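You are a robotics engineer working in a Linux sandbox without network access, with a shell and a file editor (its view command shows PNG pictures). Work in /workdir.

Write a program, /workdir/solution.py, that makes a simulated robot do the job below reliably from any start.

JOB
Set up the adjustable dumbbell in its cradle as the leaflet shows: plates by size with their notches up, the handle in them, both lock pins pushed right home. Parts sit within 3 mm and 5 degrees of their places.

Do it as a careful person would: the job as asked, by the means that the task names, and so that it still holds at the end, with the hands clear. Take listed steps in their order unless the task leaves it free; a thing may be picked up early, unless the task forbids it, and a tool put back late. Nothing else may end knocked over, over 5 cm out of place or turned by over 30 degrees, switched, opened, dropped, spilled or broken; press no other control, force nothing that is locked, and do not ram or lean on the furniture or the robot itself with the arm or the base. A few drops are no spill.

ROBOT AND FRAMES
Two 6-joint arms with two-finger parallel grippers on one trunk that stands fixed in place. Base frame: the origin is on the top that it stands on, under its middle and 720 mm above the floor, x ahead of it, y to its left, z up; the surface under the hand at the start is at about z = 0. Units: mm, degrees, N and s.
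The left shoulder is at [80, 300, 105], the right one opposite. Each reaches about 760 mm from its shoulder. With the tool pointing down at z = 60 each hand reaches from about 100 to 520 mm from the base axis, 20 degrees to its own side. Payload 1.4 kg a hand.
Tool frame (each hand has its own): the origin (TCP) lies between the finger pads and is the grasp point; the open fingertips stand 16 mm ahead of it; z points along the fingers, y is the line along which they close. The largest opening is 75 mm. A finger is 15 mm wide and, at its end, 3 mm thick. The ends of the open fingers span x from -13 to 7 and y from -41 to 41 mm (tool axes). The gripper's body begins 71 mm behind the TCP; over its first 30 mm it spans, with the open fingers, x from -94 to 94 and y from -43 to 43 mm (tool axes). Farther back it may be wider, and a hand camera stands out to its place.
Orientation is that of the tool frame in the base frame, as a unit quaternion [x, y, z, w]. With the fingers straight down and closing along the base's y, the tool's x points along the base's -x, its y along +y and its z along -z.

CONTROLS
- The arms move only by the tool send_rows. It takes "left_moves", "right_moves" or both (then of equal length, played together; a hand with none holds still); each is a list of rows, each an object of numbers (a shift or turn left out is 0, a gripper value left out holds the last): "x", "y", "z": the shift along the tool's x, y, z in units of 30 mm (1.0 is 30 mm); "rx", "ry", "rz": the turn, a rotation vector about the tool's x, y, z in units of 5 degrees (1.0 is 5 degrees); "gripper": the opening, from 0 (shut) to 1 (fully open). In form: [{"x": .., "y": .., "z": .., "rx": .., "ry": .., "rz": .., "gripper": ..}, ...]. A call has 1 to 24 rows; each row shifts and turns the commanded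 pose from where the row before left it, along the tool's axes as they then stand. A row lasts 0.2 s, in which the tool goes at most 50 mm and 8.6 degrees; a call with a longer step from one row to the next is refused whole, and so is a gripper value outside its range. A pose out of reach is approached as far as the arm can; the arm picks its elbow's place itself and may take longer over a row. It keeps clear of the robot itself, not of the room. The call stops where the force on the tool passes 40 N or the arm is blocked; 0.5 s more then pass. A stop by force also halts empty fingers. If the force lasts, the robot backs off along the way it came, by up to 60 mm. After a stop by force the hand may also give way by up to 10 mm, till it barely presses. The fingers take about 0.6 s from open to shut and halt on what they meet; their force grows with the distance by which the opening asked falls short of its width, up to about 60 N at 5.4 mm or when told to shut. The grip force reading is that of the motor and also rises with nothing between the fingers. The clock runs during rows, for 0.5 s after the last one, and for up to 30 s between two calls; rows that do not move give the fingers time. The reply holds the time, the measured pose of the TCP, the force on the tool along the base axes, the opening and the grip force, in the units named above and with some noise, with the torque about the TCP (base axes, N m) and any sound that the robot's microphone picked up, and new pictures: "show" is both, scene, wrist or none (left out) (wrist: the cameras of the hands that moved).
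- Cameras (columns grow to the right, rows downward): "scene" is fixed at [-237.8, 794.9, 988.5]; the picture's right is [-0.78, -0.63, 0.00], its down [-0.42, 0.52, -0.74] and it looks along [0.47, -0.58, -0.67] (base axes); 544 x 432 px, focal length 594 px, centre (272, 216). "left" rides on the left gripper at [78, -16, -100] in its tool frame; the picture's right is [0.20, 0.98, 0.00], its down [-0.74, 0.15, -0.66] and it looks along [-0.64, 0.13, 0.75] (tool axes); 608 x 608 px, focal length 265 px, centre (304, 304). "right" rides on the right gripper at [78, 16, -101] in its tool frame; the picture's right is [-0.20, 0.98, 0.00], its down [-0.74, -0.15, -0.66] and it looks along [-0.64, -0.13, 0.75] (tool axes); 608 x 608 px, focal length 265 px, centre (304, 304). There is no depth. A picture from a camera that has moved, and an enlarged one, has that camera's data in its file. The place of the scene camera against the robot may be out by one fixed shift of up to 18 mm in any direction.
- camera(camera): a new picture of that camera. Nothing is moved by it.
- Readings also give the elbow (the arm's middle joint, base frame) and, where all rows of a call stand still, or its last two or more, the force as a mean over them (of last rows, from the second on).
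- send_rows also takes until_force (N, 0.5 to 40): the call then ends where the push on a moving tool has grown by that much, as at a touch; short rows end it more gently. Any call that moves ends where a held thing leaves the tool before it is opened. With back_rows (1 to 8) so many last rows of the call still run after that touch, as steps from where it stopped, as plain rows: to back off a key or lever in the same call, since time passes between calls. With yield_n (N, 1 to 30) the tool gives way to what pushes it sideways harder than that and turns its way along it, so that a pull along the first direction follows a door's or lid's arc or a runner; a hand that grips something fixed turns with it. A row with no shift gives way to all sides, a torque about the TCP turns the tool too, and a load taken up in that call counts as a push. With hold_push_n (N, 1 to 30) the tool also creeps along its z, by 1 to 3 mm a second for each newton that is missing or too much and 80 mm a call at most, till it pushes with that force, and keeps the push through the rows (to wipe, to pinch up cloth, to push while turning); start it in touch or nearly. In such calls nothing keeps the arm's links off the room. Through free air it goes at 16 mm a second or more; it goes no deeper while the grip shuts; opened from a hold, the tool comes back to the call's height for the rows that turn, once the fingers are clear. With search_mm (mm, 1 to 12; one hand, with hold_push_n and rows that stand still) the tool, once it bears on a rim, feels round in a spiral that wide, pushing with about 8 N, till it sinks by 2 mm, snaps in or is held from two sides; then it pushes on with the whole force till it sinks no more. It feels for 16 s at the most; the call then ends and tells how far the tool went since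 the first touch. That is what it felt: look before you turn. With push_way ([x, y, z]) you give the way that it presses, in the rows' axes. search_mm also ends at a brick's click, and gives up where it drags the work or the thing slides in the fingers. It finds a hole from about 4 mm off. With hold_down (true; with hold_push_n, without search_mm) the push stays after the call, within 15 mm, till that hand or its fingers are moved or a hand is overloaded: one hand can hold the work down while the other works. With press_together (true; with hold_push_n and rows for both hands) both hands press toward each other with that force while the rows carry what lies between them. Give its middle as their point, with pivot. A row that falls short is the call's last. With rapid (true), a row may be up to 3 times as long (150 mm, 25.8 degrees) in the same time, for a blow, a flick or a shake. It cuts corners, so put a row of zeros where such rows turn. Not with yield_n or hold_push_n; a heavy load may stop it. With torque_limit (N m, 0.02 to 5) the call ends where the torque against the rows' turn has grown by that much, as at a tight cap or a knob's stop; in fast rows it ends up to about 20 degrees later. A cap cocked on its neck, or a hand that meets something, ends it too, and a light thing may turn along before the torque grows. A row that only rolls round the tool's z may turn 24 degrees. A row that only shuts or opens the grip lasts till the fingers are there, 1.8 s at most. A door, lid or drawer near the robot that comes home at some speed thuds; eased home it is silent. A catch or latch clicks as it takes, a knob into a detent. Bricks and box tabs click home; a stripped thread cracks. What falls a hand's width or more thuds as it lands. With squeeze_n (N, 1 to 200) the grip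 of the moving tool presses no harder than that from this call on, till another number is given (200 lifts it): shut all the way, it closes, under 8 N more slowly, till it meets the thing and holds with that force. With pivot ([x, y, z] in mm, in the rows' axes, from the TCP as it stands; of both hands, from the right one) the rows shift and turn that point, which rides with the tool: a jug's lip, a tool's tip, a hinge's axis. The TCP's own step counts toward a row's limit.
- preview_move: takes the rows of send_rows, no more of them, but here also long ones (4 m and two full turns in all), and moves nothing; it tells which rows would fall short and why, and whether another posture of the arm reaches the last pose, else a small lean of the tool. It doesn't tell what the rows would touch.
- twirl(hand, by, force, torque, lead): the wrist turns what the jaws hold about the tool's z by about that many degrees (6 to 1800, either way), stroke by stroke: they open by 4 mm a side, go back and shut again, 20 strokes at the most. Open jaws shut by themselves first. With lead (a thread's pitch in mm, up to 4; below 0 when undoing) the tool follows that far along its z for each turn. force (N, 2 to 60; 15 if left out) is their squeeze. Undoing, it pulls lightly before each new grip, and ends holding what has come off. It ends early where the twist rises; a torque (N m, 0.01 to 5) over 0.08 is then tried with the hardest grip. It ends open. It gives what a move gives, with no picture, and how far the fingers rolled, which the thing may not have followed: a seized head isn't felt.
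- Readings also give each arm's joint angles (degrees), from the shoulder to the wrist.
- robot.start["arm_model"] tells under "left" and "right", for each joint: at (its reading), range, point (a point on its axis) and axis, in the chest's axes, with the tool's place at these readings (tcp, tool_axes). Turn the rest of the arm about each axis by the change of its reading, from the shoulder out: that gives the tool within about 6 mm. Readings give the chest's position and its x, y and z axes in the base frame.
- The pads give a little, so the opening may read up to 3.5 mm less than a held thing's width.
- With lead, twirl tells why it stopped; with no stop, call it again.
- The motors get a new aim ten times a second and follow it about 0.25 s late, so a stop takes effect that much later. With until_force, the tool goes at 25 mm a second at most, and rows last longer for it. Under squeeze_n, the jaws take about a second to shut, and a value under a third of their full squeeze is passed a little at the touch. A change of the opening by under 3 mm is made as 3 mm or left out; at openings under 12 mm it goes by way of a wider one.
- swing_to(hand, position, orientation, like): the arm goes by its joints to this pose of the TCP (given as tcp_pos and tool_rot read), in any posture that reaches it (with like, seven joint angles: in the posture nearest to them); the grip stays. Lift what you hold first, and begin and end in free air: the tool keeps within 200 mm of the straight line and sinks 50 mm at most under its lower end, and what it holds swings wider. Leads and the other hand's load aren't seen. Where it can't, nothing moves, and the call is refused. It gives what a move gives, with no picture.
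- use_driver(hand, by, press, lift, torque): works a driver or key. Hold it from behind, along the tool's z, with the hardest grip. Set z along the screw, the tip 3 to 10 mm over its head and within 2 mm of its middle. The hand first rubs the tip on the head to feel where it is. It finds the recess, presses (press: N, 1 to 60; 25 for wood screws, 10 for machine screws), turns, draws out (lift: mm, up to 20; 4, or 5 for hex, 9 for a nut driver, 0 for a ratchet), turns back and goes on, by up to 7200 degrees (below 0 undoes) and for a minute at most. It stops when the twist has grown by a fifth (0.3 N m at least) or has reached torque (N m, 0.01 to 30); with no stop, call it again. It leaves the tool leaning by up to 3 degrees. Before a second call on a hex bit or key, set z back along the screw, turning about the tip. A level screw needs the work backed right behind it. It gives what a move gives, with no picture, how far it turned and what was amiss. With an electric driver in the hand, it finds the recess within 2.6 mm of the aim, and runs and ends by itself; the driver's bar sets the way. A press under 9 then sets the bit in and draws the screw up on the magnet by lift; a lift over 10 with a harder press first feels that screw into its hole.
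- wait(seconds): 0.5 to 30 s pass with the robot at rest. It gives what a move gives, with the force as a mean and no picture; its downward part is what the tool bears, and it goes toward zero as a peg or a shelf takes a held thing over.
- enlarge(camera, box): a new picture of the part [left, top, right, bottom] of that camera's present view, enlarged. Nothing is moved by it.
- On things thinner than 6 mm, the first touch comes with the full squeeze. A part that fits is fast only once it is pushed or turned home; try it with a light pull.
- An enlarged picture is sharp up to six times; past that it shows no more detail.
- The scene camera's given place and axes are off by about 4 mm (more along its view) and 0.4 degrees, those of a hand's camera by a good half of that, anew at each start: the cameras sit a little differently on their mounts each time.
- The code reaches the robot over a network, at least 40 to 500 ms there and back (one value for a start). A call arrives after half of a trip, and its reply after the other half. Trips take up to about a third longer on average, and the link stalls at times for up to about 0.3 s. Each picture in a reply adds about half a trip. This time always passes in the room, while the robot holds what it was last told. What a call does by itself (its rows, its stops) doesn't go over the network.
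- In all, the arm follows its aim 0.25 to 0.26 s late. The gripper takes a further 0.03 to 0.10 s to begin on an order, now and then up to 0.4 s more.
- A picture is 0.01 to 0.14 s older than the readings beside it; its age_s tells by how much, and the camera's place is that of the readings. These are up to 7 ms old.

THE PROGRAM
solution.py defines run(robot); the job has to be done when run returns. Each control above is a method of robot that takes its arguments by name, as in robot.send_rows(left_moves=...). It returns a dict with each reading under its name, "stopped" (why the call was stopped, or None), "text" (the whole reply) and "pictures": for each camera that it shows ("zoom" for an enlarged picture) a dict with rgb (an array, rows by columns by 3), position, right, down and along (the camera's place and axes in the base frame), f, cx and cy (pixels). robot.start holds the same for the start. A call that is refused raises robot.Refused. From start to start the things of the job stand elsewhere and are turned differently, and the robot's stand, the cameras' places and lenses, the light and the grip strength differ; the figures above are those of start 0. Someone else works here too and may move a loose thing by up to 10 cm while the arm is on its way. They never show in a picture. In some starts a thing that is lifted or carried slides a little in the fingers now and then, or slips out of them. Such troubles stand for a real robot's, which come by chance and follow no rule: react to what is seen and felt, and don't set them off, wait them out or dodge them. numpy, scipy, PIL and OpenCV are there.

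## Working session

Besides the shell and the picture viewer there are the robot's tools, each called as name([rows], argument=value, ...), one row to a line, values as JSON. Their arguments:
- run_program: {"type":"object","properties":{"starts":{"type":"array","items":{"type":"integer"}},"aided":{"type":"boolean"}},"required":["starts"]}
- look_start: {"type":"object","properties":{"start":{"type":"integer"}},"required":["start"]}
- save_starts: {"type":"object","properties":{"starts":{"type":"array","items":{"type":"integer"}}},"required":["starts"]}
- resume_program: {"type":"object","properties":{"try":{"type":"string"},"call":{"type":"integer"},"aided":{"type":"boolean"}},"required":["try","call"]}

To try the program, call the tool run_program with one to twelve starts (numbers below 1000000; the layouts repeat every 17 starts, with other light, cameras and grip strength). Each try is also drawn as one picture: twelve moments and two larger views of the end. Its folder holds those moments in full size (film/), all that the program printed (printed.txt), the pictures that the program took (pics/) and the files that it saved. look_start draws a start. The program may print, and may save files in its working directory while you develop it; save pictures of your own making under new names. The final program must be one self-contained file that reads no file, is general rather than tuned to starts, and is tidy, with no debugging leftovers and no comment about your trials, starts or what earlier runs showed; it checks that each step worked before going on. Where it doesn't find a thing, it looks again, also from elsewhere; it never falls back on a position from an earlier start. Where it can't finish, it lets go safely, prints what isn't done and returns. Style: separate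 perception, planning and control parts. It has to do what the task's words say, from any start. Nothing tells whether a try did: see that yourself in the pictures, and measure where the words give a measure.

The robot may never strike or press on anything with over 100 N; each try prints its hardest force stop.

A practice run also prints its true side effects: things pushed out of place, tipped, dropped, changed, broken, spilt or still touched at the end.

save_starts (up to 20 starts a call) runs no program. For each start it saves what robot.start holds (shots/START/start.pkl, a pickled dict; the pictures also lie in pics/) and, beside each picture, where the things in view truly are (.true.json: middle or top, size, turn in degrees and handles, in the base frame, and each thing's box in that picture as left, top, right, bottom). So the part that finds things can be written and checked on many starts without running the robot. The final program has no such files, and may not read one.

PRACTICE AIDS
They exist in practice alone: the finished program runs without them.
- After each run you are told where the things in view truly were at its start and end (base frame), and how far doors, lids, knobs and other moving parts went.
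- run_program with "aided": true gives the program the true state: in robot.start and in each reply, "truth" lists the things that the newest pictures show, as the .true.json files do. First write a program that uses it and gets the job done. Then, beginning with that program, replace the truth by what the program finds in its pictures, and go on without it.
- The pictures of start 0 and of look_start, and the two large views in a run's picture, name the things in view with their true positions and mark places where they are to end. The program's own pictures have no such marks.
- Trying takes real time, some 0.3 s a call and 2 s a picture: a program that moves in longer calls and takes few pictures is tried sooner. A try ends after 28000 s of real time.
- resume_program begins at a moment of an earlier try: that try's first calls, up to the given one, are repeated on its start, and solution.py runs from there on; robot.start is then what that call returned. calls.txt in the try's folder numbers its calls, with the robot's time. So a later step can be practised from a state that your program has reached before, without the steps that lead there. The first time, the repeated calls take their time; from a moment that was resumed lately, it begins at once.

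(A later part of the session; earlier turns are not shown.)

```bash
cd /workdir/dev && cat src/d_finding.py src/e_control.py
```

```text
# ---------------------------------------------------------------------------------------------
# Perception: finding things anywhere on the bench by their colours and outlines.
# ---------------------------------------------------------------------------------------------

# How each colour shows against the bench, in log tones: lightness and its spread, tint (r, g, b) and its spread.
LOOKS = dict(table=(-0.1, 0.3, (-0.01, 0, 0.01), 0.04), wood=(-1.0, 0.5, (0.16, -0.01, -0.15), 0.07),
             grey=(-0.85, 0.4, (-0.095, -0.03, 0.125), 0.045), black=(-1.35, 0.35, (-0.06, -0.03, 0.09), 0.05),
             steel=(-0.3, 0.35, (-0.1, -0.02, 0.12), 0.04), red=(-1.1, 0.45, (0.5, -0.3, -0.2), 0.14),
             blue=(-1.1, 0.45, (-0.44, -0.12, 0.56), 0.12), orange=(-0.75, 0.3, (0.7, -0.05, -0.65), 0.12),
             yellow=(-0.6, 0.3, (0.47, 0.33, -0.8), 0.16))
NEUTRALS = ('grey', 'black', 'steel')


def ground_tone(view):
    """The tone of the bench, taken from the lighter part of what lies below the camera."""
    pixels = np.indices(view.free.shape)[::-1, ::4, ::4].reshape(2, -1).T
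    rays = view.rays(pixels)
    downward = rays @ view.reported[2, :3] < -0.45 * np.linalg.norm(rays, axis=1)
    tones = view.tone[::4, ::4].reshape(-1, 3)[downward & view.free[::4, ::4].ravel()]
    light = tones.mean(1)
    return np.median(tones[(light >= np.percentile(light, 60)) & (light <= np.percentile(light, 90))], axis=0)


def colour_shares(view):
    """For each colour, a map of how likely each pixel is to show it."""
    tone = view.tone - ground_tone(view)
    light = tone.mean(2)
    tint = tone - light[..., None]
    odds = {colour: np.exp(-((light - mean) / sigma) ** 2 / 2 - ((tint - hue) ** 2).sum(2) / blur ** 2 / 2) / blur
            for colour, (mean, sigma, hue, blur) in LOOKS.items()}
    total = sum(odds.values()) + 0.1
    shares = {colour: share / total for colour, share in odds.items()}
    neutral = sum(shares[colour] for colour in NEUTRALS)
    return dict(shares, grey=neutral, steel=neutral, black=shares['black'] + 0.8 * shares['grey'])


class Evidence:
    """Maps of what speaks for (1) or against (-1) each colour of a kind; 0 where something known is in the way."""

    def __init__(self, view, kind, known, may_hide=False):
        view.shares = shares = view.shares or colour_shares(view)
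        self.view, self.kind, self.maps = view, kind, {}
        clear = view.free & ~view.outline(view.fingers, 6)
        doubtful = may_hide and view.outline(seen_from(view, known), 1)
        for colour in {colour for _, colour in kind.blocks.pieces}:
            taken = view.outline(seen_from(view, known), 1, NEUTRALS if colour in NEUTRALS else [colour])
            against = np.where(doubtful, 0.12, 0.4) * (1 - shares[colour]) + 0.6 * shares['table']
            self.maps[colour] = np.float32((shares[colour] * ~taken - against) * clear)

    def nearby(self, places):
        """How much of the kind's main colour shows round each of these places."""
        points = apply(inv(self.view.pose), places)
        px = np.clip(self.view.pixels(points), 0, self.view.size - 1).astype(int)
        share = cv2.blur(np.maximum(self.maps[self.kind.colour], 0), (31, 31))
        return share[px[:, 1], px[:, 0]] * self.view.sees(points)

    def sampled(self, poses):
        """A quick measure for many poses: the mean evidence at points within the thing."""
        points, colours = self.kind.blocks.inner_points
        points = apply(inv(self.view.pose) @ poses, points)
        px = self.view.pixels(points)
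        inside = ((px > 0) & (px < self.view.size - 1)).all(2) & (points[..., 2] > 20)
        values = np.zeros(inside.shape, np.float32)
        for colour, evidence in self.maps.items():
            values[:, colours == colour] = read_at(evidence, px[:, colours == colour])
        return (values * inside).mean(1)

    def summed(self, poses):
        """For each pose, the sum of the evidence within the thing's outline, and that outline's area."""
        poses, sums, areas = inv(self.view.pose) @ poses, np.zeros(len(poses)), np.zeros(len(poses))
        for colour, evidence in self.maps.items():
            pieces = [np.int32(np.clip(self.view.pixels(apply(poses, corners)), -3000, 3000) + 0.5)
                      for corners, shade in self.kind.blocks.pieces if shade == colour]
            corners = np.concatenate(pieces, axis=1)
            low, high = np.maximum(corners.min(1), 0), np.minimum(corners.max(1) + 1, self.view.size)
            for k in np.flatnonzero((high > low).all(1)):
                patch = evidence[low[k, 1]:high[k, 1], low[k, 0]:high[k, 0]]
                mask = np.zeros(patch.shape, np.uint8)
                for piece in pieces:
                    cv2.fillConvexPoly(mask, cv2.convexHull(piece[k] - low[k]), 1)
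                area = cv2.countNonZero(mask)
                sums[k] += cv2.mean(patch, mask)[0] * area
                areas[k] += area
        return sums, areas

    def mean(self, T):
        total, area = self.summed(T[None])
        return total[0] / max(area[0], 1)


def breed(merit_of, poses, sigmas, rounds=8, brood=160):
    """Improves on the poses by ever smaller random shifts and turns (along the bench's axes); returns the best."""
    rng, merit = np.random.default_rng(0), merit_of(poses)
    for k in range(rounds):
        best = np.argsort(-merit)[:max(3, 16 - 2 * k)]
        parents = poses[rng.choice(best, brood)]
        steps = rng.standard_normal((brood, 6)) * sigmas * 0.78 ** k * (rng.random((brood, 6)) < 0.7)
        children = from_twist(steps * [0, 0, 0, 1, 1, 1]) @ parents
        children[:, :3, 3] = parents[:, :3, 3] + steps[:, :3]
        poses, merit = np.concatenate([poses[best], children]), np.r_[merit[best], merit_of(children)]
    return poses[merit.argmax()]


def likely_poses(evidence, places, count):
    """The best few resting poses of a kind, starting from the given places on the bench."""
    kind = evidence.kind
    places = np.c_[places, np.full(len(places), kind.height)]
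    places = places[evidence.nearby(places) > 0.06][:30000]
    if not len(places):
        return []
    yaws = [yaw for yaw in np.arange(-180, 180, 7.5) if np.allclose(kind.plainest(turn(z=yaw)), turn(z=yaw))]
    poses = np.array([from_twist(np.c_[places, np.tile([0, 0, yaw], (len(places), 1))]) for yaw in yaws])
    fitting = np.array([evidence.sampled(turned) for turned in poses])
    poses, fitting = poses[fitting > 0.1], fitting[fitting > 0.1]
    found = []
    while len(found) < count and len(poses):
        near = np.linalg.norm(poses[:, :2, 3] - poses[fitting.argmax(), :2, 3], axis=1) < kind.shape.radius * 0.7
        starts = poses[near][np.argsort(-fitting[near])[:300]]
        found.append(breed(lambda tried: evidence.summed(tried)[0], starts, [7, 7, 0, 0, 0, 7]))
        poses, fitting = poses[~near], fitting[~near]
    return sorted(found, key=lambda T: -evidence.summed(T[None])[0][0])


def confirm(evidence, guess, known, tilt=1.0):
    """The thing's pose if its edges and its colours bear the guess out, else None."""
    if evidence.mean(guess) < 0.12:
        return None
    view = evidence.view
    cov = carried(inv(guess), view.doubt) + spread(3, 3, 2.5, tilt, tilt, 3)
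    fit = sight(view, evidence.kind.shape, guess, cov, known, enough=0.4)
    return fit.pose if fit.support > 0.33 and fit.count > 25 and evidence.mean(fit.pose) > 0.15 else None


def find_near(view, kind, guess, slack, known, strayed):
    """The pose of a thing that should lie about at the guess, or None. One that has strayed may be tilted."""
    evidence = Evidence(view, kind, known, strayed)
    guess = breed(lambda tried: evidence.summed(tried)[0], guess[None], [slack, slack, 0, 0, 0, 0.7 * slack], 6, 100)
    return confirm(evidence, guess, known, 3.0 if strayed else 1.0)


def find_all(view, kind, places, known):
    """Poses of things of a kind that rest on the bench in view, other than the known bodies."""
    known, found = list(known), []
    for guess in likely_poses(Evidence(view, kind, known), places, 5):
        place = confirm(Evidence(view, kind, known), guess, known)
        if place is not None:
            found.append(place)
            known.append((kind.shape, place))
    return found


STRAY_PLACES = np.mgrid[-300:301:10, -300:301:10, 5:130:10].reshape(3, -1).T.astype(float)


def mean_evidence(evidences, T):
    """How well several views together bear out a pose, and the thing's area in each."""
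    sums, areas = np.hstack([evidence.summed(T[None]) for evidence in evidences])
    return sums.sum() / max(areas.sum(), 1), areas


def likely_stray(evidences, places, odds):
    """The pose, turned in any way, that fits the colours in all views best near these places."""
    kind, rng = evidences[0].kind, np.random.default_rng(0)
    hull = kind.shape.corners[ConvexHull(kind.shape.corners).vertices]

    def unburied(poses):
        poses[:, 2, 3] -= np.minimum(apply(poses, hull)[..., 2].min(1), 0)
        return poses

    def quick(poses):
        return sum(evidence.sampled(unburied(poses)) for evidence in evidences)

    def exact(poses):
        return sum(evidence.summed(unburied(poses))[0] for evidence in evidences)

    turns = Rotation.from_quat(rng.standard_normal((8000, 4))).as_rotvec(degrees=True)
    poses = from_twist(np.c_[rng.choice(places, len(turns), p=odds / odds.sum()), turns])
    guess = breed(quick, poses, np.repeat([10, 14], 3), 8, 1500)
    guess = breed(exact, guess @ EIGHT_ROLLS, np.repeat([7, 10], 3))
    return breed(exact, guess @ EIGHT_ROLLS, np.repeat([3, 4], 3), 6, 100)


def confirm_stray(evidences, place, known):
    """The pose as the edges in the best views give it, if two of them and the colours bear it out; else None."""
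    kind, cov, witnesses = evidences[0].kind, spread(4, 5), 0
    for k in np.argsort(mean_evidence(evidences, place)[1])[-3:]:
        doubt = carried(inv(place), evidences[k].view.doubt)
        fit = sight(evidences[k].view, kind.shape, place, cov + doubt, known, enough=0.4)
        if fit.support > 0.3 and fit.count > 25:
            place, cov, witnesses = fit.pose, fit.cov + doubt + spread(1, 1), witnesses + 1
    if witnesses < 2 or mean_evidence(evidences, place)[0] < 0.2:
        return None
    return shift(z=max(0, -lowest([(kind.shape, place)]))) @ kind.plainest(place)


def find_stray(views, kind, near, known):
    """The pose of a thing that may lie in any way round a place, or None."""
    evidences = [Evidence(view, kind, known, True) for view in views]
    places = STRAY_PLACES + [near[0], near[1], 0]
    votes = np.sort([evidence.nearby(places) for evidence in evidences], axis=0)[:-1].sum(0)
    for _ in range(3):
        if votes.max() > 0.1:
            close = np.linalg.norm(places - places[votes.argmax()], axis=1) < 50
            place = confirm_stray(evidences, likely_stray(evidences, places[close], votes[close] ** 2), known)
            if place is not None:
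                return place
            votes[close] = 0
    return None
# ---------------------------------------------------------------------------------------------
# Control. Poses are given in the cradle's frame; each arm learns from its pictures of the
# cradle where it stands in that frame and by how much its joint readings are off.
# ---------------------------------------------------------------------------------------------

LEFT, RIGHT = 1, -1                                              # also the signs of the cradle's two ends
SIDE_NAMES = {LEFT: 'left', RIGHT: 'right'}
JOINTS = [0, 1, 3, 4, 5, 6]                                      # the readings that belong to a joint
FRICTION = np.array([0.3, 0.65, 0.62, 0.45, 0.52, 0.45])        # a moving joint's lag, degrees
STIFFNESS = np.array([80, 80, 80, 10, 10, 10]) * 1000 * RAD      # N mm for each degree
FULL_OPENING = 75.0
ROWS_PER_CALL = 24
LEAST_CRADLE_POINTS = 200                                        # a mere sliver of the cradle misleads

OFFSETS, MOUNT, STAND, PLAY = slice(0, 6), slice(6, 12), slice(12, 18), slice(18, 24)
CALIBRATION_SIGMA = np.r_[2, 2, 2, 5, 3, 3, 1.5, 1.5, 1.5, 0.2, 0.2, 0.2, 30, 30, 2, 0.2, 0.2, 10, [0.15] * 6]


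class Chain:
    """An arm's joints, as the robot describes them."""

    def __init__(self, model, chest):
        self.at = np.array(model['at'])[JOINTS]
        self.limits = np.array(model['range'])[JOINTS]
        self.points = apply(chest, np.array(model['point'])[JOINTS])
        axes = np.array(model['axis'])[JOINTS] @ chest[:3, :3].T
        self.axes = axes / np.linalg.norm(axes, axis=1)[:, None]
        self.home = chest @ pose(model['tcp'], Rotation.from_matrix(np.transpose(model['tool_axes'])).as_matrix())

    def forward(self, q):
        """The tool's pose, and its shift and turn for each degree of each joint."""
        turns = Rotation.from_rotvec(self.axes * (q - self.at)[:, None], degrees=True).as_matrix()
        T, points, axes = np.eye(4), [], []
        for point, axis, R in zip(self.points, self.axes, turns):
            points.append(apply(T, point))
            axes.append(T[:3, :3] @ axis)
            T = T @ pose(point - R @ point, R)
        T = T @ self.home
        return T, np.c_[np.cross(axes, T[:3, 3] - points) * RAD, axes].T

    def inverse(self, goal, q, limits=None):
        """Joint angles for a pose; at a limit the tool's position counts for more than its turn."""
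        low, high = (-np.inf, np.inf) if limits is None else limits.T
        weight = np.repeat([1, 0.4], 3)
        for _ in range(30):
            T, rates = self.forward(q)
            miss = weight * np.r_[goal[:3, 3] - T[:3, 3], to_twist(goal @ inv(T))[3:]]
            rates = weight[:, None] * rates
            wish = np.linalg.lstsq(rates, miss, rcond=1e-5)[0]
            step = np.clip(q + wish, low, high) - q
            free = np.abs(step - wish) < 1e-9
            step[free] = np.linalg.lstsq(rates[:, free], miss - rates[:, ~free] @ step[~free], rcond=1e-5)[0]
            q = np.clip(q + step / max(1, np.abs(step).max() / 20), low, high)
            if np.abs(step).max() < 1e-3:
                break
        return q


class Calibration:
    """A Kalman filter over joint offsets, the camera's mount, the arm's stand and the joints' play."""

    def __init__(self, chain, mount):
        self.chain, self.nominal_mount = chain, mount
        self.restart(np.eye(4))

    def restart(self, cradle):
        """Begins anew from a rough pose of the cradle in the base frame."""
        self.cradle, self.state, self.cov = cradle, np.zeros(24), np.diag(CALIBRATION_SIGMA ** 2)

    @property
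    def base(self):
        """The pose of the robot's base."""
        return inv(self.cradle @ from_twist(self.state[STAND]))

    @property
    def mount(self):
        return self.nominal_mount @ from_twist(self.state[MOUNT])

    def tool(self, q, state=None):
        x = self.state if state is None else state
        return inv(self.cradle @ from_twist(x[STAND])) @ self.chain.forward(q + x[OFFSETS] + x[PLAY])[0]

    def joints(self, tool, near):
        error = self.state[OFFSETS] + self.state[PLAY]
        limits = self.chain.limits + [4, -4] + error[:, None]
        return self.chain.inverse(self.cradle @ from_twist(self.state[STAND]) @ tool, near + error, limits) - error

    def camera(self, q, state=None):
        x = self.state if state is None else state
        return self.tool(q, x) @ self.nominal_mount @ from_twist(x[MOUNT])

    def rates(self, q, state):
        """The twist that the cradle seems to make in the picture for each number of the state."""
        here = self.camera(q, state)
        return np.array([to_twist(here @ inv(self.camera(q, state + d))) for d in np.eye(24) * 0.01]).T / 0.01

    def loosen(self, drift=0.03):
        """Forgets the play, which changes with each move, and lets the offsets drift."""
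        self.cov[PLAY, :] = self.cov[:, PLAY] = 0
        self.cov[PLAY, PLAY] = np.diag(CALIBRATION_SIGMA[PLAY] ** 2)
        self.cov[OFFSETS, OFFSETS] += np.eye(6) * drift ** 2

    def doubt(self, q):
        rates = self.rates(q, self.state)
        return rates @ self.cov @ rates.T

    def learn(self, q, fit):
        prior = self.state.copy()
        prior[PLAY] = 0
        x = prior
        for _ in range(3):
            rates = self.rates(q, x)
            gain = self.cov @ rates.T @ np.linalg.inv(rates @ self.cov @ rates.T + fit.cov)
            x = prior + gain @ (to_twist(self.camera(q, x) @ fit.pose) + rates @ (x - prior))
        self.state, self.cov = x, self.cov - gain @ rates @ self.cov

    def learn_pad_plane(self, seen):
        """A plate's middle, seen here from the camera, lies midway between the pads: that shows the mount."""
        def off_plane(x):
            return apply(self.nominal_mount @ from_twist(x[MOUNT]), seen)[1]
        miss = off_plane(self.state)
        rates = np.array([off_plane(self.state + d) - miss for d in np.eye(24) * 0.01]) / 0.01
        self.cov[MOUNT, MOUNT] += np.diag([0.1, 0.1, 0.1, 0, 0, 0]) ** 2
        gain = self.cov @ rates / (rates @ self.cov @ rates + 0.6 ** 2 + (miss / 2) ** 2)
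        self.state, self.cov = self.state - gain * miss, self.cov - np.outer(gain, rates @ self.cov)


def between(a, b, part):
    turned = to_twist(inv(a) @ b)[3:] * part
    return pose(a[:3, 3] + (b[:3, 3] - a[:3, 3]) * part, (a @ turn(*turned))[:3, :3])


def sample_path(stops, pace):
    """One pose for each row along straight lines through the stops, easing in and out."""
    steps = [to_twist(inv(a) @ b) for a, b in zip(stops, stops[1:])]
    marks = np.cumsum([0] + [max(np.linalg.norm(s[:3]), 5 * np.linalg.norm(s[3:]), 1e-3) for s in steps])
    count = int(np.ceil(marks[-1] / pace)) + 3
    speed = np.minimum(1, np.minimum((np.arange(count) + 1) / 2, (count - np.arange(count)) ** 2 / 12))
    places = np.interp(np.cumsum(speed) / speed.sum() * marks[-1], marks, np.arange(len(stops)))
    legs = np.minimum(places.astype(int), len(steps) - 1)
    return [between(stops[k], stops[k + 1], place - k) for k, place in zip(legs, places)]


class Arm:
    """Moves one hand. Its joints lag by their friction and sag under a load, so it aims past its goal."""

    def __init__(self, robot, sign):
        start, side = robot.start, SIDE_NAMES[sign]
        self.robot, self.sign, self.side = robot, sign, side
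        self.chain = Chain(start['arm_model'][side], pose(start['chest position'], np.transpose(start['chest axes'])))
        self.read(start)
        self.wide = View(start['pictures'][side])
        self.calibration = Calibration(self.chain, inv(self.chain.forward(self.q)[0]) @ self.wide.reported)
        self.aim, self.bias = self.q.copy(), np.zeros(6)
        self.bear()

    def read(self, reply):
        get = lambda name: reply[f'{self.side}_{name}']
        tcp = pose(get('tcp_pos'), Rotation.from_quat(get('tool_rot')).as_matrix())
        self.q = self.chain.inverse(tcp, np.array(get('joint angles'))[JOINTS])
        self.width, self.force = get('width'), np.array(get('contact_force'))
        beyond = f'{self.side} hand out of reach' in reply['text']
        self.stopped = reply['stopped'] or ('out of reach' if beyond else None)

    @property
    def tool(self):
        return self.calibration.tool(self.q)

    def bear(self, point=(0, 0, 0), force=(0, 0, 0)):
        """Notes the force that is to act on the hand from now on, at a point in the tool's frame."""
        self.load = np.array(point, float), self.calibration.cradle[:3, :3] @ force

    def sag(self, q):
        """How far the joints yield to the load."""
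        (T, rates), (point, force) = self.chain.forward(q), self.load
        return np.r_[force / RAD, np.cross(T[:3, :3] @ point, force)] @ rates / STIFFNESS

    def send(self, rows, **options):
        self.read(self.robot.send_rows(**{f'{self.side}_moves': rows}, **options))

    def move(self, *stops, pace=25.0, opening=None, free=True, **options):
        """Goes through the stops; returns False if the robot stopped it. A free move touches nothing."""
        begin, q = self.q, self.q
        lean = np.clip((self.aim - self.bias + self.sag(q) - q) / FRICTION, -1, 1)
        aims = []
        for tool in sample_path([self.tool, *stops], pace):
            ahead = self.calibration.joints(tool, q)
            lean = np.clip(lean + (ahead - q) / 0.02, -1, 1)
            q = ahead
            aims.append(np.clip(q + self.bias - self.sag(q) + FRICTION * lean, *(self.chain.limits + [1, -1]).T))
        if not self.follow(aims, opening, **options):
            return False
        if free:
            slack = self.aim + self.sag(self.q) - self.q
            sliding = (np.abs(self.q - begin) > 0.15) & (np.abs(lean) == 1)
            self.bias += np.where(sliding, 0.6 * (slack - FRICTION * lean - self.bias), 0)
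            self.bias = np.clip(self.bias, slack - 1.2 * FRICTION, slack + 1.2 * FRICTION)
        return True

    def follow(self, aims, opening=None, **options):
        rows, T = [], self.chain.forward(self.aim)[0]
        for aim in aims:
            goal = self.chain.forward(aim)[0]
            whole = to_twist(inv(T) @ goal)
            pieces = int(max(np.linalg.norm(whole[:3]) / 48, np.linalg.norm(whole[3:]) / 8.2)) + 1
            for piece in range(pieces, 0, -1):
                ahead = between(T, goal, 1 / piece)
                twist = to_twist(inv(T) @ ahead) / np.repeat([30, 5], 3)
                rows.append(dict(zip(('x', 'y', 'z', 'rx', 'ry', 'rz'), twist.tolist())))
                T = ahead
        if opening is not None:
            rows[0]['gripper'] = opening / FULL_OPENING
        for k in range(0, len(rows), ROWS_PER_CALL):
            self.send(rows[k:k + ROWS_PER_CALL], **options)
            if self.stopped:
                if 'left the tool' in self.stopped:
                    self.bear()
                self.aim, self.bias = self.q - self.sag(self.q), np.zeros(6)
                return False
        self.aim = aims[-1]
        return True

    def solve(self, tool):
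        """Joint angles for a pose, or for the nearest one within the joints' limits."""
        return self.calibration.joints(tool, self.chain.at)

    def reaches(self, tool):
        return np.abs(to_twist(inv(tool) @ self.calibration.tool(self.solve(tool)))).max() < 0.5

    def way(self, start, goal):
        """Stops along a straight line, with the hand turning the way that its joints allow."""
        count = int(angle_between(start, goal) // 40) * 3
        joints = np.linspace(self.solve(start), self.solve(goal), count + 2)[1:-1]
        places = np.linspace(start[:3, 3], goal[:3, 3], count + 2)[1:-1]
        return [start, *[pose(p, self.calibration.tool(q)[:3, :3]) for p, q in zip(places, joints)], goal]

    def relax(self):
        """Takes back the push that the arm has built up against whatever it touches."""
        rest = self.q + self.bias - self.sag(self.q)
        self.follow([(self.aim + rest) / 2, rest, rest])

    def grip(self, opening, squeeze=200):
        self.send([{'gripper': opening / FULL_OPENING}], squeeze_n=squeeze)

    def look(self, points=None):
        """A new picture, with the hand's own fingers noted in it; enlarged round the points if any are given."""
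        if points is None:
            view = self.wide = View(self.robot.camera(camera=self.side)['pictures'][self.side])
        else:
            size = self.wide.size
            px = np.clip(self.wide.pixels(apply(inv(self.calibration.camera(self.q)), points)), 0, size)
            half = int(np.clip(np.ptp(px, axis=0).max() / 2 + 10, 55, size.min() / 2))
            middle = np.clip((px.min(0) + px.max(0)) / 2, half, size - half).astype(int)
            box = np.r_[middle - half, middle + half].tolist()
            view = View(self.robot.enlarge(camera=self.side, box=box)['pictures']['zoom'])
        self.q = self.chain.inverse(view.reported @ inv(self.calibration.nominal_mount), self.q)
        self.calibration.loosen()
        self.place_view(view)
        return view

    def place_view(self, view):
        view.pose, view.doubt = self.calibration.camera(self.q), self.calibration.doubt(self.q)
        view.add_hand(inv(self.calibration.mount), self.width)

    def orient(self, view, cradle, others=(), least=0.3):
        """Corrects the calibration and the view's pose by the cradle; returns whether it showed."""
        others = seen_from(view, others)
        count = len(visible_edges(view, cradle, inv(view.pose), others, 3.0).points)
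        if count < LEAST_CRADLE_POINTS * (0.45 if view.wary else 1):
            return False
        for _ in range(2):
            fit = locate(view, cradle, inv(view.pose), 2 * view.doubt, others, 0.62)
            if fit.support >= least:
                self.calibration.learn(self.q, fit)
                self.place_view(view)
                return True
            self.calibration.loosen(0.4)
            self.place_view(view)
        return False

    @property
    def fingers(self):
        return finger_bodies(self.tool, self.width)
```

```bash
cd /workdir/dev && cat src/f_workplace.py
```

```text
# ---------------------------------------------------------------------------------------------
# Planning: what is known of the things, and the skills that all steps share.
# ---------------------------------------------------------------------------------------------

TRAVEL_HEIGHT = 142.0            # of the lowest part of a hand and its load, clear of all plates
WORK_AREA = np.mgrid[60:540:4, -520:521:4].reshape(2, -1).T.astype(float)     # in the base frame
# Where a hand looks from, as (fingertips, yaw, pitch) for the left hand; the right one mirrors them.
FIRST_LOOKOUTS = [((345, 110, 150), 0, 15), ((345, 210, 150), 0, 15), ((270, 110, 150), 0, 15),
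                  ((420, 150, 150), 0, 22), ((345, 330, 150), 0, 15), ((190, 200, 150), 0, 15)]      # base frame
LOOKOUTS = dict(behind=((90, 275, 165), 0, 22), far_behind=((100, 370, 165), 10, 25), beside=((10, 260, 160), 0, 15),
                before=((-100, 270, 150), 0, 12), middle=((-130, 70, 150), -60, 12), near=((-190, 150, 150), -30, 15),
                over=((60, 70, 175), -20, 25), across=((-70, 300, 155), -70, 15), outside=((-90, 380, 160), 10, 15))
SEARCH_LOOKOUTS = [((-20, 0, 165), 0, 22), ((0, 50, 165), -45, 24), ((0, -50, 165), 45, 24),       # round a place
                   ((55, 0, 175), 0, 22), ((-110, 0, 160), 0, 18), ((0, 150, 165), -20, 22), ((0, -150, 165), 20, 22)]


class Trouble(Exception):
    """A step did not go as meant."""


def hand_pose(tip, yaw=0.0, pitch=0.0, tilt=0.0):
    """The tool's pose by its fingertips. Pitch points them away from the camera, tilt away from the robot."""
    down = pose(R=np.diag([-1.0, 1.0, -1.0]))
    return shift(*tip) @ turn(y=-tilt) @ turn(z=yaw) @ turn(y=-pitch) @ down @ shift(z=-FINGERTIP)


def lookout_pose(lookout, side):
    (x, y, z), yaw, pitch = lookout
    return hand_pose((x, side * y, z), side * yaw, pitch)


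class Thing:
    def __init__(self, kind, place):
        self.kind, self.pose = kind, place
        self.strayed = False         # it has fallen or been moved, and may lie in any way
        self.missed = []             # the grasps that have failed on it


class Grasp:
    """The tool's pose on a thing. The hand stops to look at these heights over a place this far back from it."""

    def __init__(self, place, width, opening, heights=(70, 0), back=30):
        self.pose, self.width, self.opening, self.heights, self.back = place, width, opening, heights, back

    def tool(self, place, height=None):
        """The tool's pose on a thing at this place, or at a height on the way there."""
        return place @ self.pose if height is None else shift(z=height) @ place @ self.pose @ shift(z=-self.back)


class Hold:
    """A thing in a hand, and its pose in the tool's frame."""

    def __init__(self, arm, thing, grasp):
        self.arm, self.thing, self.grasp = arm, thing, grasp
        self.note(thing.pose)

    @property
    def pose(self):
        return self.arm.tool @ self.inhand

    def note(self, place):
        """Takes over a measured pose; a plate held by its faces always lies flat between the pads."""
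        self.inhand = inv(self.arm.tool) @ place
        if self.grasp.width == PLATE_THICKNESS:
            y, z = np.sign(self.inhand[:3, 1]) * [0, 1, 0], self.inhand[:3, 2] * [1, 0, 1]
            z /= np.linalg.norm(z)
            self.inhand = pose(self.inhand[:3, 3] * [1, 0, 1], np.c_[np.cross(y, z), y, z])
        self.thing.pose = self.pose


class Workplace:
    def __init__(self, robot):
        self.arms = {sign: Arm(robot, sign) for sign in SIDE_NAMES}
        self.cradle = CRADLE.shape       # with all that has been put into it
        self.loose, self.lost, self.holders = [], [], []
        self.hold = None
        self.busy = set()                # the arms that are not parked

    # Moving

    def held_by(self, arm):
        return self.hold if self.hold and self.hold.arm is arm else None

    def go(self, arm, *stops, **options):
        stopped = None if arm.move(*stops, **options) else arm.stopped
        if self.held_by(arm):
            self.hold.thing.pose = self.hold.pose
            self.check_grip()
        if stopped:
            raise Trouble(f'the {arm.side} arm did not get there ({stopped})')

    def carry(self, *places, **options):
        """Takes the held thing through these poses."""
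        self.go(self.hold.arm, *[place @ inv(self.hold.inhand) for place in places], **options)

    def aloft(self, arm, tool):
        """This pose of the tool, raised if need be till the hand and its load pass over everything."""
        hold = self.held_by(arm)
        bodies = [(PALM, tool), *finger_bodies(tool, arm.width)]
        bodies += [(hold.thing.kind.shape, tool @ hold.inhand)] if hold else []
        return shift(z=max(0, TRAVEL_HEIGHT - lowest(bodies))) @ tool

    def travel(self, arm, goal, opening=None):
        """Takes a hand up, across and down to the goal."""
        self.busy.add(arm)
        stops = [self.aloft(arm, T) for T in arm.way(self.aloft(arm, arm.tool), self.aloft(arm, goal))]
        pace = 18 if self.held_by(arm) else 30
        if stops[0][2, 3] > arm.tool[2, 3] + 25:
            self.go(arm, stops.pop(0), pace=pace * 2 / 3)
        self.go(arm, *stops, goal, pace=pace, opening=None if self.held_by(arm) else opening)

    def park(self, arm):
        """Takes a hand up out of the way, to where it overlooks the cradle's other end."""
        self.travel(arm, hand_pose((-20, arm.sign * 170, 230), -60 * arm.sign, 55, 20), FULL_OPENING)
        self.busy.discard(arm)
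        self.observe(arm)

    def clear_hands(self):
        for arm in list(self.busy):
            self.park(arm)

    def use(self, side):
        """The arm of this side, with the other one out of its way."""
        if self.arms[-side] in self.busy:
            self.park(self.arms[-side])
        return self.arms[side]

    # Looking

    def bodies(self, but=None):
        return [(thing.kind.shape, thing.pose) for thing in self.loose if thing is not but]

    def around(self, thing=None):
        """All that may hide the thing."""
        return [(self.cradle, np.eye(4)), *self.bodies(thing), *(self.holders if thing and thing.strayed else [])]

    def observe(self, arm, points=None, wary=False):
        view = arm.look(points)
        view.wary = wary
        arm.orient(view, self.cradle, self.bodies() + self.arms[-arm.sign].fingers)
        return view

    def look_from(self, side, tool):
        self.travel(self.use(side), tool, FULL_OPENING)
        return self.observe(self.arms[side])

    def take_stock(self, side, view, kinds):
        """Notes the things of these kinds that stand laid out in the view and are not known yet."""
        places = apply(self.arms[side].calibration.base, np.c_[WORK_AREA, np.zeros(len(WORK_AREA))])[:, :2]
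        places = places[(np.abs(places) > [60, 178]).any(1)]
        for kind in kinds:
            for place in find_all(view, kind, places, self.around()):
                if all(np.linalg.norm(place[:2, 3] - thing.pose[:2, 3]) > 15 for thing in self.loose):
                    self.loose.append(Thing(kind, levelled(kind.plainest(place))))
                    self.holders += [(kind.holder, at_height(levelled(place), 0))] if kind.holder else []

    def find(self, kind, sides, first):
        """A thing of the kind on one of these sides; looks from the named lookout first, then from all."""
        def known():
            things = [thing for thing in self.loose
                      if thing.kind is kind and any(side * thing.pose[1, 3] > -60 for side in sides)]
            return min(things, key=lambda thing: (not thing.strayed, abs(thing.pose[1, 3])), default=None)
        for side, name in product(sides, sorted(LOOKOUTS, key=lambda name: name != first)):
            if not known():
                view = self.look_from(side, lookout_pose(LOOKOUTS[name], side))
                self.take_stock(side, view, PLATES.values() if kind in PLATES.values() else [kind])
        if not known():
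            self.lose(Thing(kind, lookout_pose(LOOKOUTS[first], sides[0])), 'was not found')
        return known()

    def lose(self, thing, why):
        """Notes that a thing has to be searched for, and gives up this go."""
        self.loose = [other for other in self.loose if other is not thing]
        self.lost.append(thing)
        thing.strayed = True
        raise Trouble(f'the {thing.kind.name} {why}')

    def search(self):
        """Looks from ever more places for what has got lost, and for what that may have knocked over."""
        near = self.lost[0].pose[:3, 3]
        side = LEFT if near[1] > 0 else RIGHT
        goals = [shift(min(near[0], 105), near[1]) @ lookout_pose(lookout, side) for lookout in SEARCH_LOOKOUTS]
        goals += [lookout_pose(lookout, side) for lookout in LOOKOUTS.values()]
        views = []
        for goal in goals:
            views.append(self.look_from(side, goal))
            if len(views) == 3:
                self.recount(views, near)
            for thing in self.lost[:] if len(views) >= 3 else []:
                place = find_stray(views[-5:], thing.kind, thing.pose[:3, 3], self.around(thing))
                if place is not None:
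                    thing.pose = place
                    self.lost.remove(thing)
                    self.loose.append(thing)
            if not self.lost:
                break
        self.lost.clear()

    def recount(self, views, near):
        """Measures the things near a place anew; those that no longer show where they stood count as lost."""
        for thing in [thing for thing in self.loose if np.linalg.norm(thing.pose[:2, 3] - near[:2]) < 200]:
            evidences = [Evidence(view, thing.kind, self.around(thing), True) for view in views]
            place = confirm_stray(evidences, thing.pose, self.around(thing))
            if place is not None and angle_between(place, thing.pose) < 10:
                thing.pose = pose(place[:3, 3], thing.pose[:3, :3])
            elif place is not None or mean_evidence(evidences, thing.pose)[0] < 0:
                with suppress(Trouble):
                    self.lose(thing, 'has been knocked')

    def follow_up(self, arm, thing, slack):
        """Looks again at a thing that the hand is coming to."""
        place = find_near(self.observe(arm), thing.kind, thing.pose, slack, self.around(thing), thing.strayed)
        if place is None or np.linalg.norm(place[:2, 3] - thing.pose[:2, 3]) > 6 * slack:
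            self.lose(thing, 'is not where it was')
        if thing.strayed:
            thing.pose = place
        elif thing.kind in PLATES.values() and abs(heading(inv(thing.pose) @ place)) < 5:
            thing.pose = pose(place[:3, 3], thing.pose[:3, :3])      # edge on, a plate's turn shows poorly
        else:
            thing.pose = levelled(place)

    # Holding

    def pick(self, arm, thing, grasp):
        """Comes to a thing by stages, looking at each, and grips it."""
        self.travel(arm, grasp.tool(thing.pose, grasp.heights[0]), grasp.opening)
        self.follow_up(arm, thing, 5)
        thing.missed.append(grasp)
        for height in grasp.heights[1:]:
            self.go(arm, grasp.tool(thing.pose, height), pace=12)
            self.follow_up(arm, thing, 2)
        if grasp.back:
            self.go(arm, grasp.tool(thing.pose) @ shift(z=-grasp.back / 3), pace=6)
            self.follow_up(arm, thing, 2)
            self.go(arm, grasp.tool(thing.pose), pace=4, free=False)
            arm.relax()
        else:
            self.go(arm, grasp.tool(thing.pose), pace=10)
        arm.grip(0)
        if abs(arm.width - grasp.width + 1) > 3:
            arm.grip(grasp.opening)
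            self.go(arm, arm.tool @ shift(z=-grasp.back), pace=8)
            self.lose(thing, 'was missed by the grip')
        thing.missed.clear()
        self.hold = Hold(arm, thing, grasp)
        arm.bear(self.hold.inhand[:3, 3], (0, 0, -thing.kind.weight))

    def check_grip(self):
        hold = self.hold
        if hold.arm.stopped:
            hold.arm.grip(0)
        if hold.arm.width < hold.grasp.width - 5:
            self.hold = None
            hold.arm.bear()
            self.lose(hold.thing, 'slipped out of the fingers')

    def look_at_held(self, cov):
        """Measures anew how the held thing lies in the fingers."""
        hold = self.hold
        view = self.observe(hold.arm)
        fit = sight(view, hold.thing.kind.shape, hold.pose, cov, self.around(hold.thing), enough=0.42)
        hold.note(fit.pose if fit.support > 0.25 else hold.pose)

    def release(self, opening):
        """Lets go of the held thing, with no push left on it."""
        arm = self.hold.arm
        arm.bear()
        arm.relax()
        arm.grip(opening)
        self.hold = None

    def set_down(self, rest):
        """Stands or lays the held thing on the bench in this pose."""
        hold = self.hold
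        arm, thing = hold.arm, hold.thing
        self.travel(arm, shift(z=45) @ rest @ inv(hold.inhand))
        for height, doubt in ((20, 3), (8, 1)):
            self.look_at_held(spread(doubt, doubt))
            self.carry(shift(z=height) @ rest, pace=8)
        self.carry(shift(z=-4) @ rest, pace=4, free=False)
        self.release(hold.grasp.opening)
        thing.pose, thing.strayed = thing.kind.plainest(shift(*(hold.pose - rest)[:2, 3]) @ rest), True
        self.go(arm, arm.tool @ shift(z=-40), pace=6)

    # Choosing grasps

    def obstacles(self, arm, thing):
        other = self.arms[-arm.sign]
        return [(self.cradle, np.eye(4)), (LEAFLET_ROOM, np.eye(4)), (PALM, other.tool), *other.fingers,
                *self.bodies(thing), *self.holders]

    def room(self, arm, thing, grasp, place):
        """The least gap that the hand leaves on its way to the thing at this place; -inf if it can't get there."""
        tool = grasp.tool(place)
        way = [tool @ shift(z=-4), tool @ shift(z=-15), grasp.tool(place, 0), grasp.tool(place, 40)]
        too_low = lowest([(PALM, tool)]) < 7 or lowest(finger_bodies(way[0], grasp.opening)) < 0
        if tool[2, 2] > -0.42 or too_low or not (arm.reaches(tool) and arm.reaches(way[-1])):
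            return -np.inf
        obstacles = self.obstacles(arm, thing)
        return min(min(gap(finger_bodies(T, grasp.opening), obstacles), gap([(PALM, T)], obstacles) - 5) for T in way)

    def plan_rest(self, arm, thing, grasps, rests):
        """The first of these grasps that can put the thing down, in a pose from the earliest group of rests."""
        obstacles = self.obstacles(arm, thing)
        for group in rests:
            group = [rest for rest in group if gap([(thing.kind.shape, shift(z=WIDE_GAP) @ rest)], obstacles) > 10]
            for grasp, rest in product(grasps, group):
                if self.room(arm, thing, grasp, rest) > 1:
                    return grasp, rest
        raise Trouble(f'there is no way to take the {thing.kind.name} and put it down')

    def plan_regrasp(self, arm, thing, grasps, rests):
        """Plans with the grasps that leave ample room, and with tighter ones only where there are none."""
        rooms = {grasp: self.room(arm, thing, grasp, thing.pose) for grasp in grasps if grasp not in thing.missed}
        for least in (6, 3, 1):
            with suppress(Trouble):
                return self.plan_rest(arm, thing, [grasp for grasp in rooms if rooms[grasp] > least], rests)
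        usable = sorted((grasp for grasp in rooms if rooms[grasp] > -4), key=rooms.get, reverse=True)
        return self.plan_rest(arm, thing, usable, rests)
```

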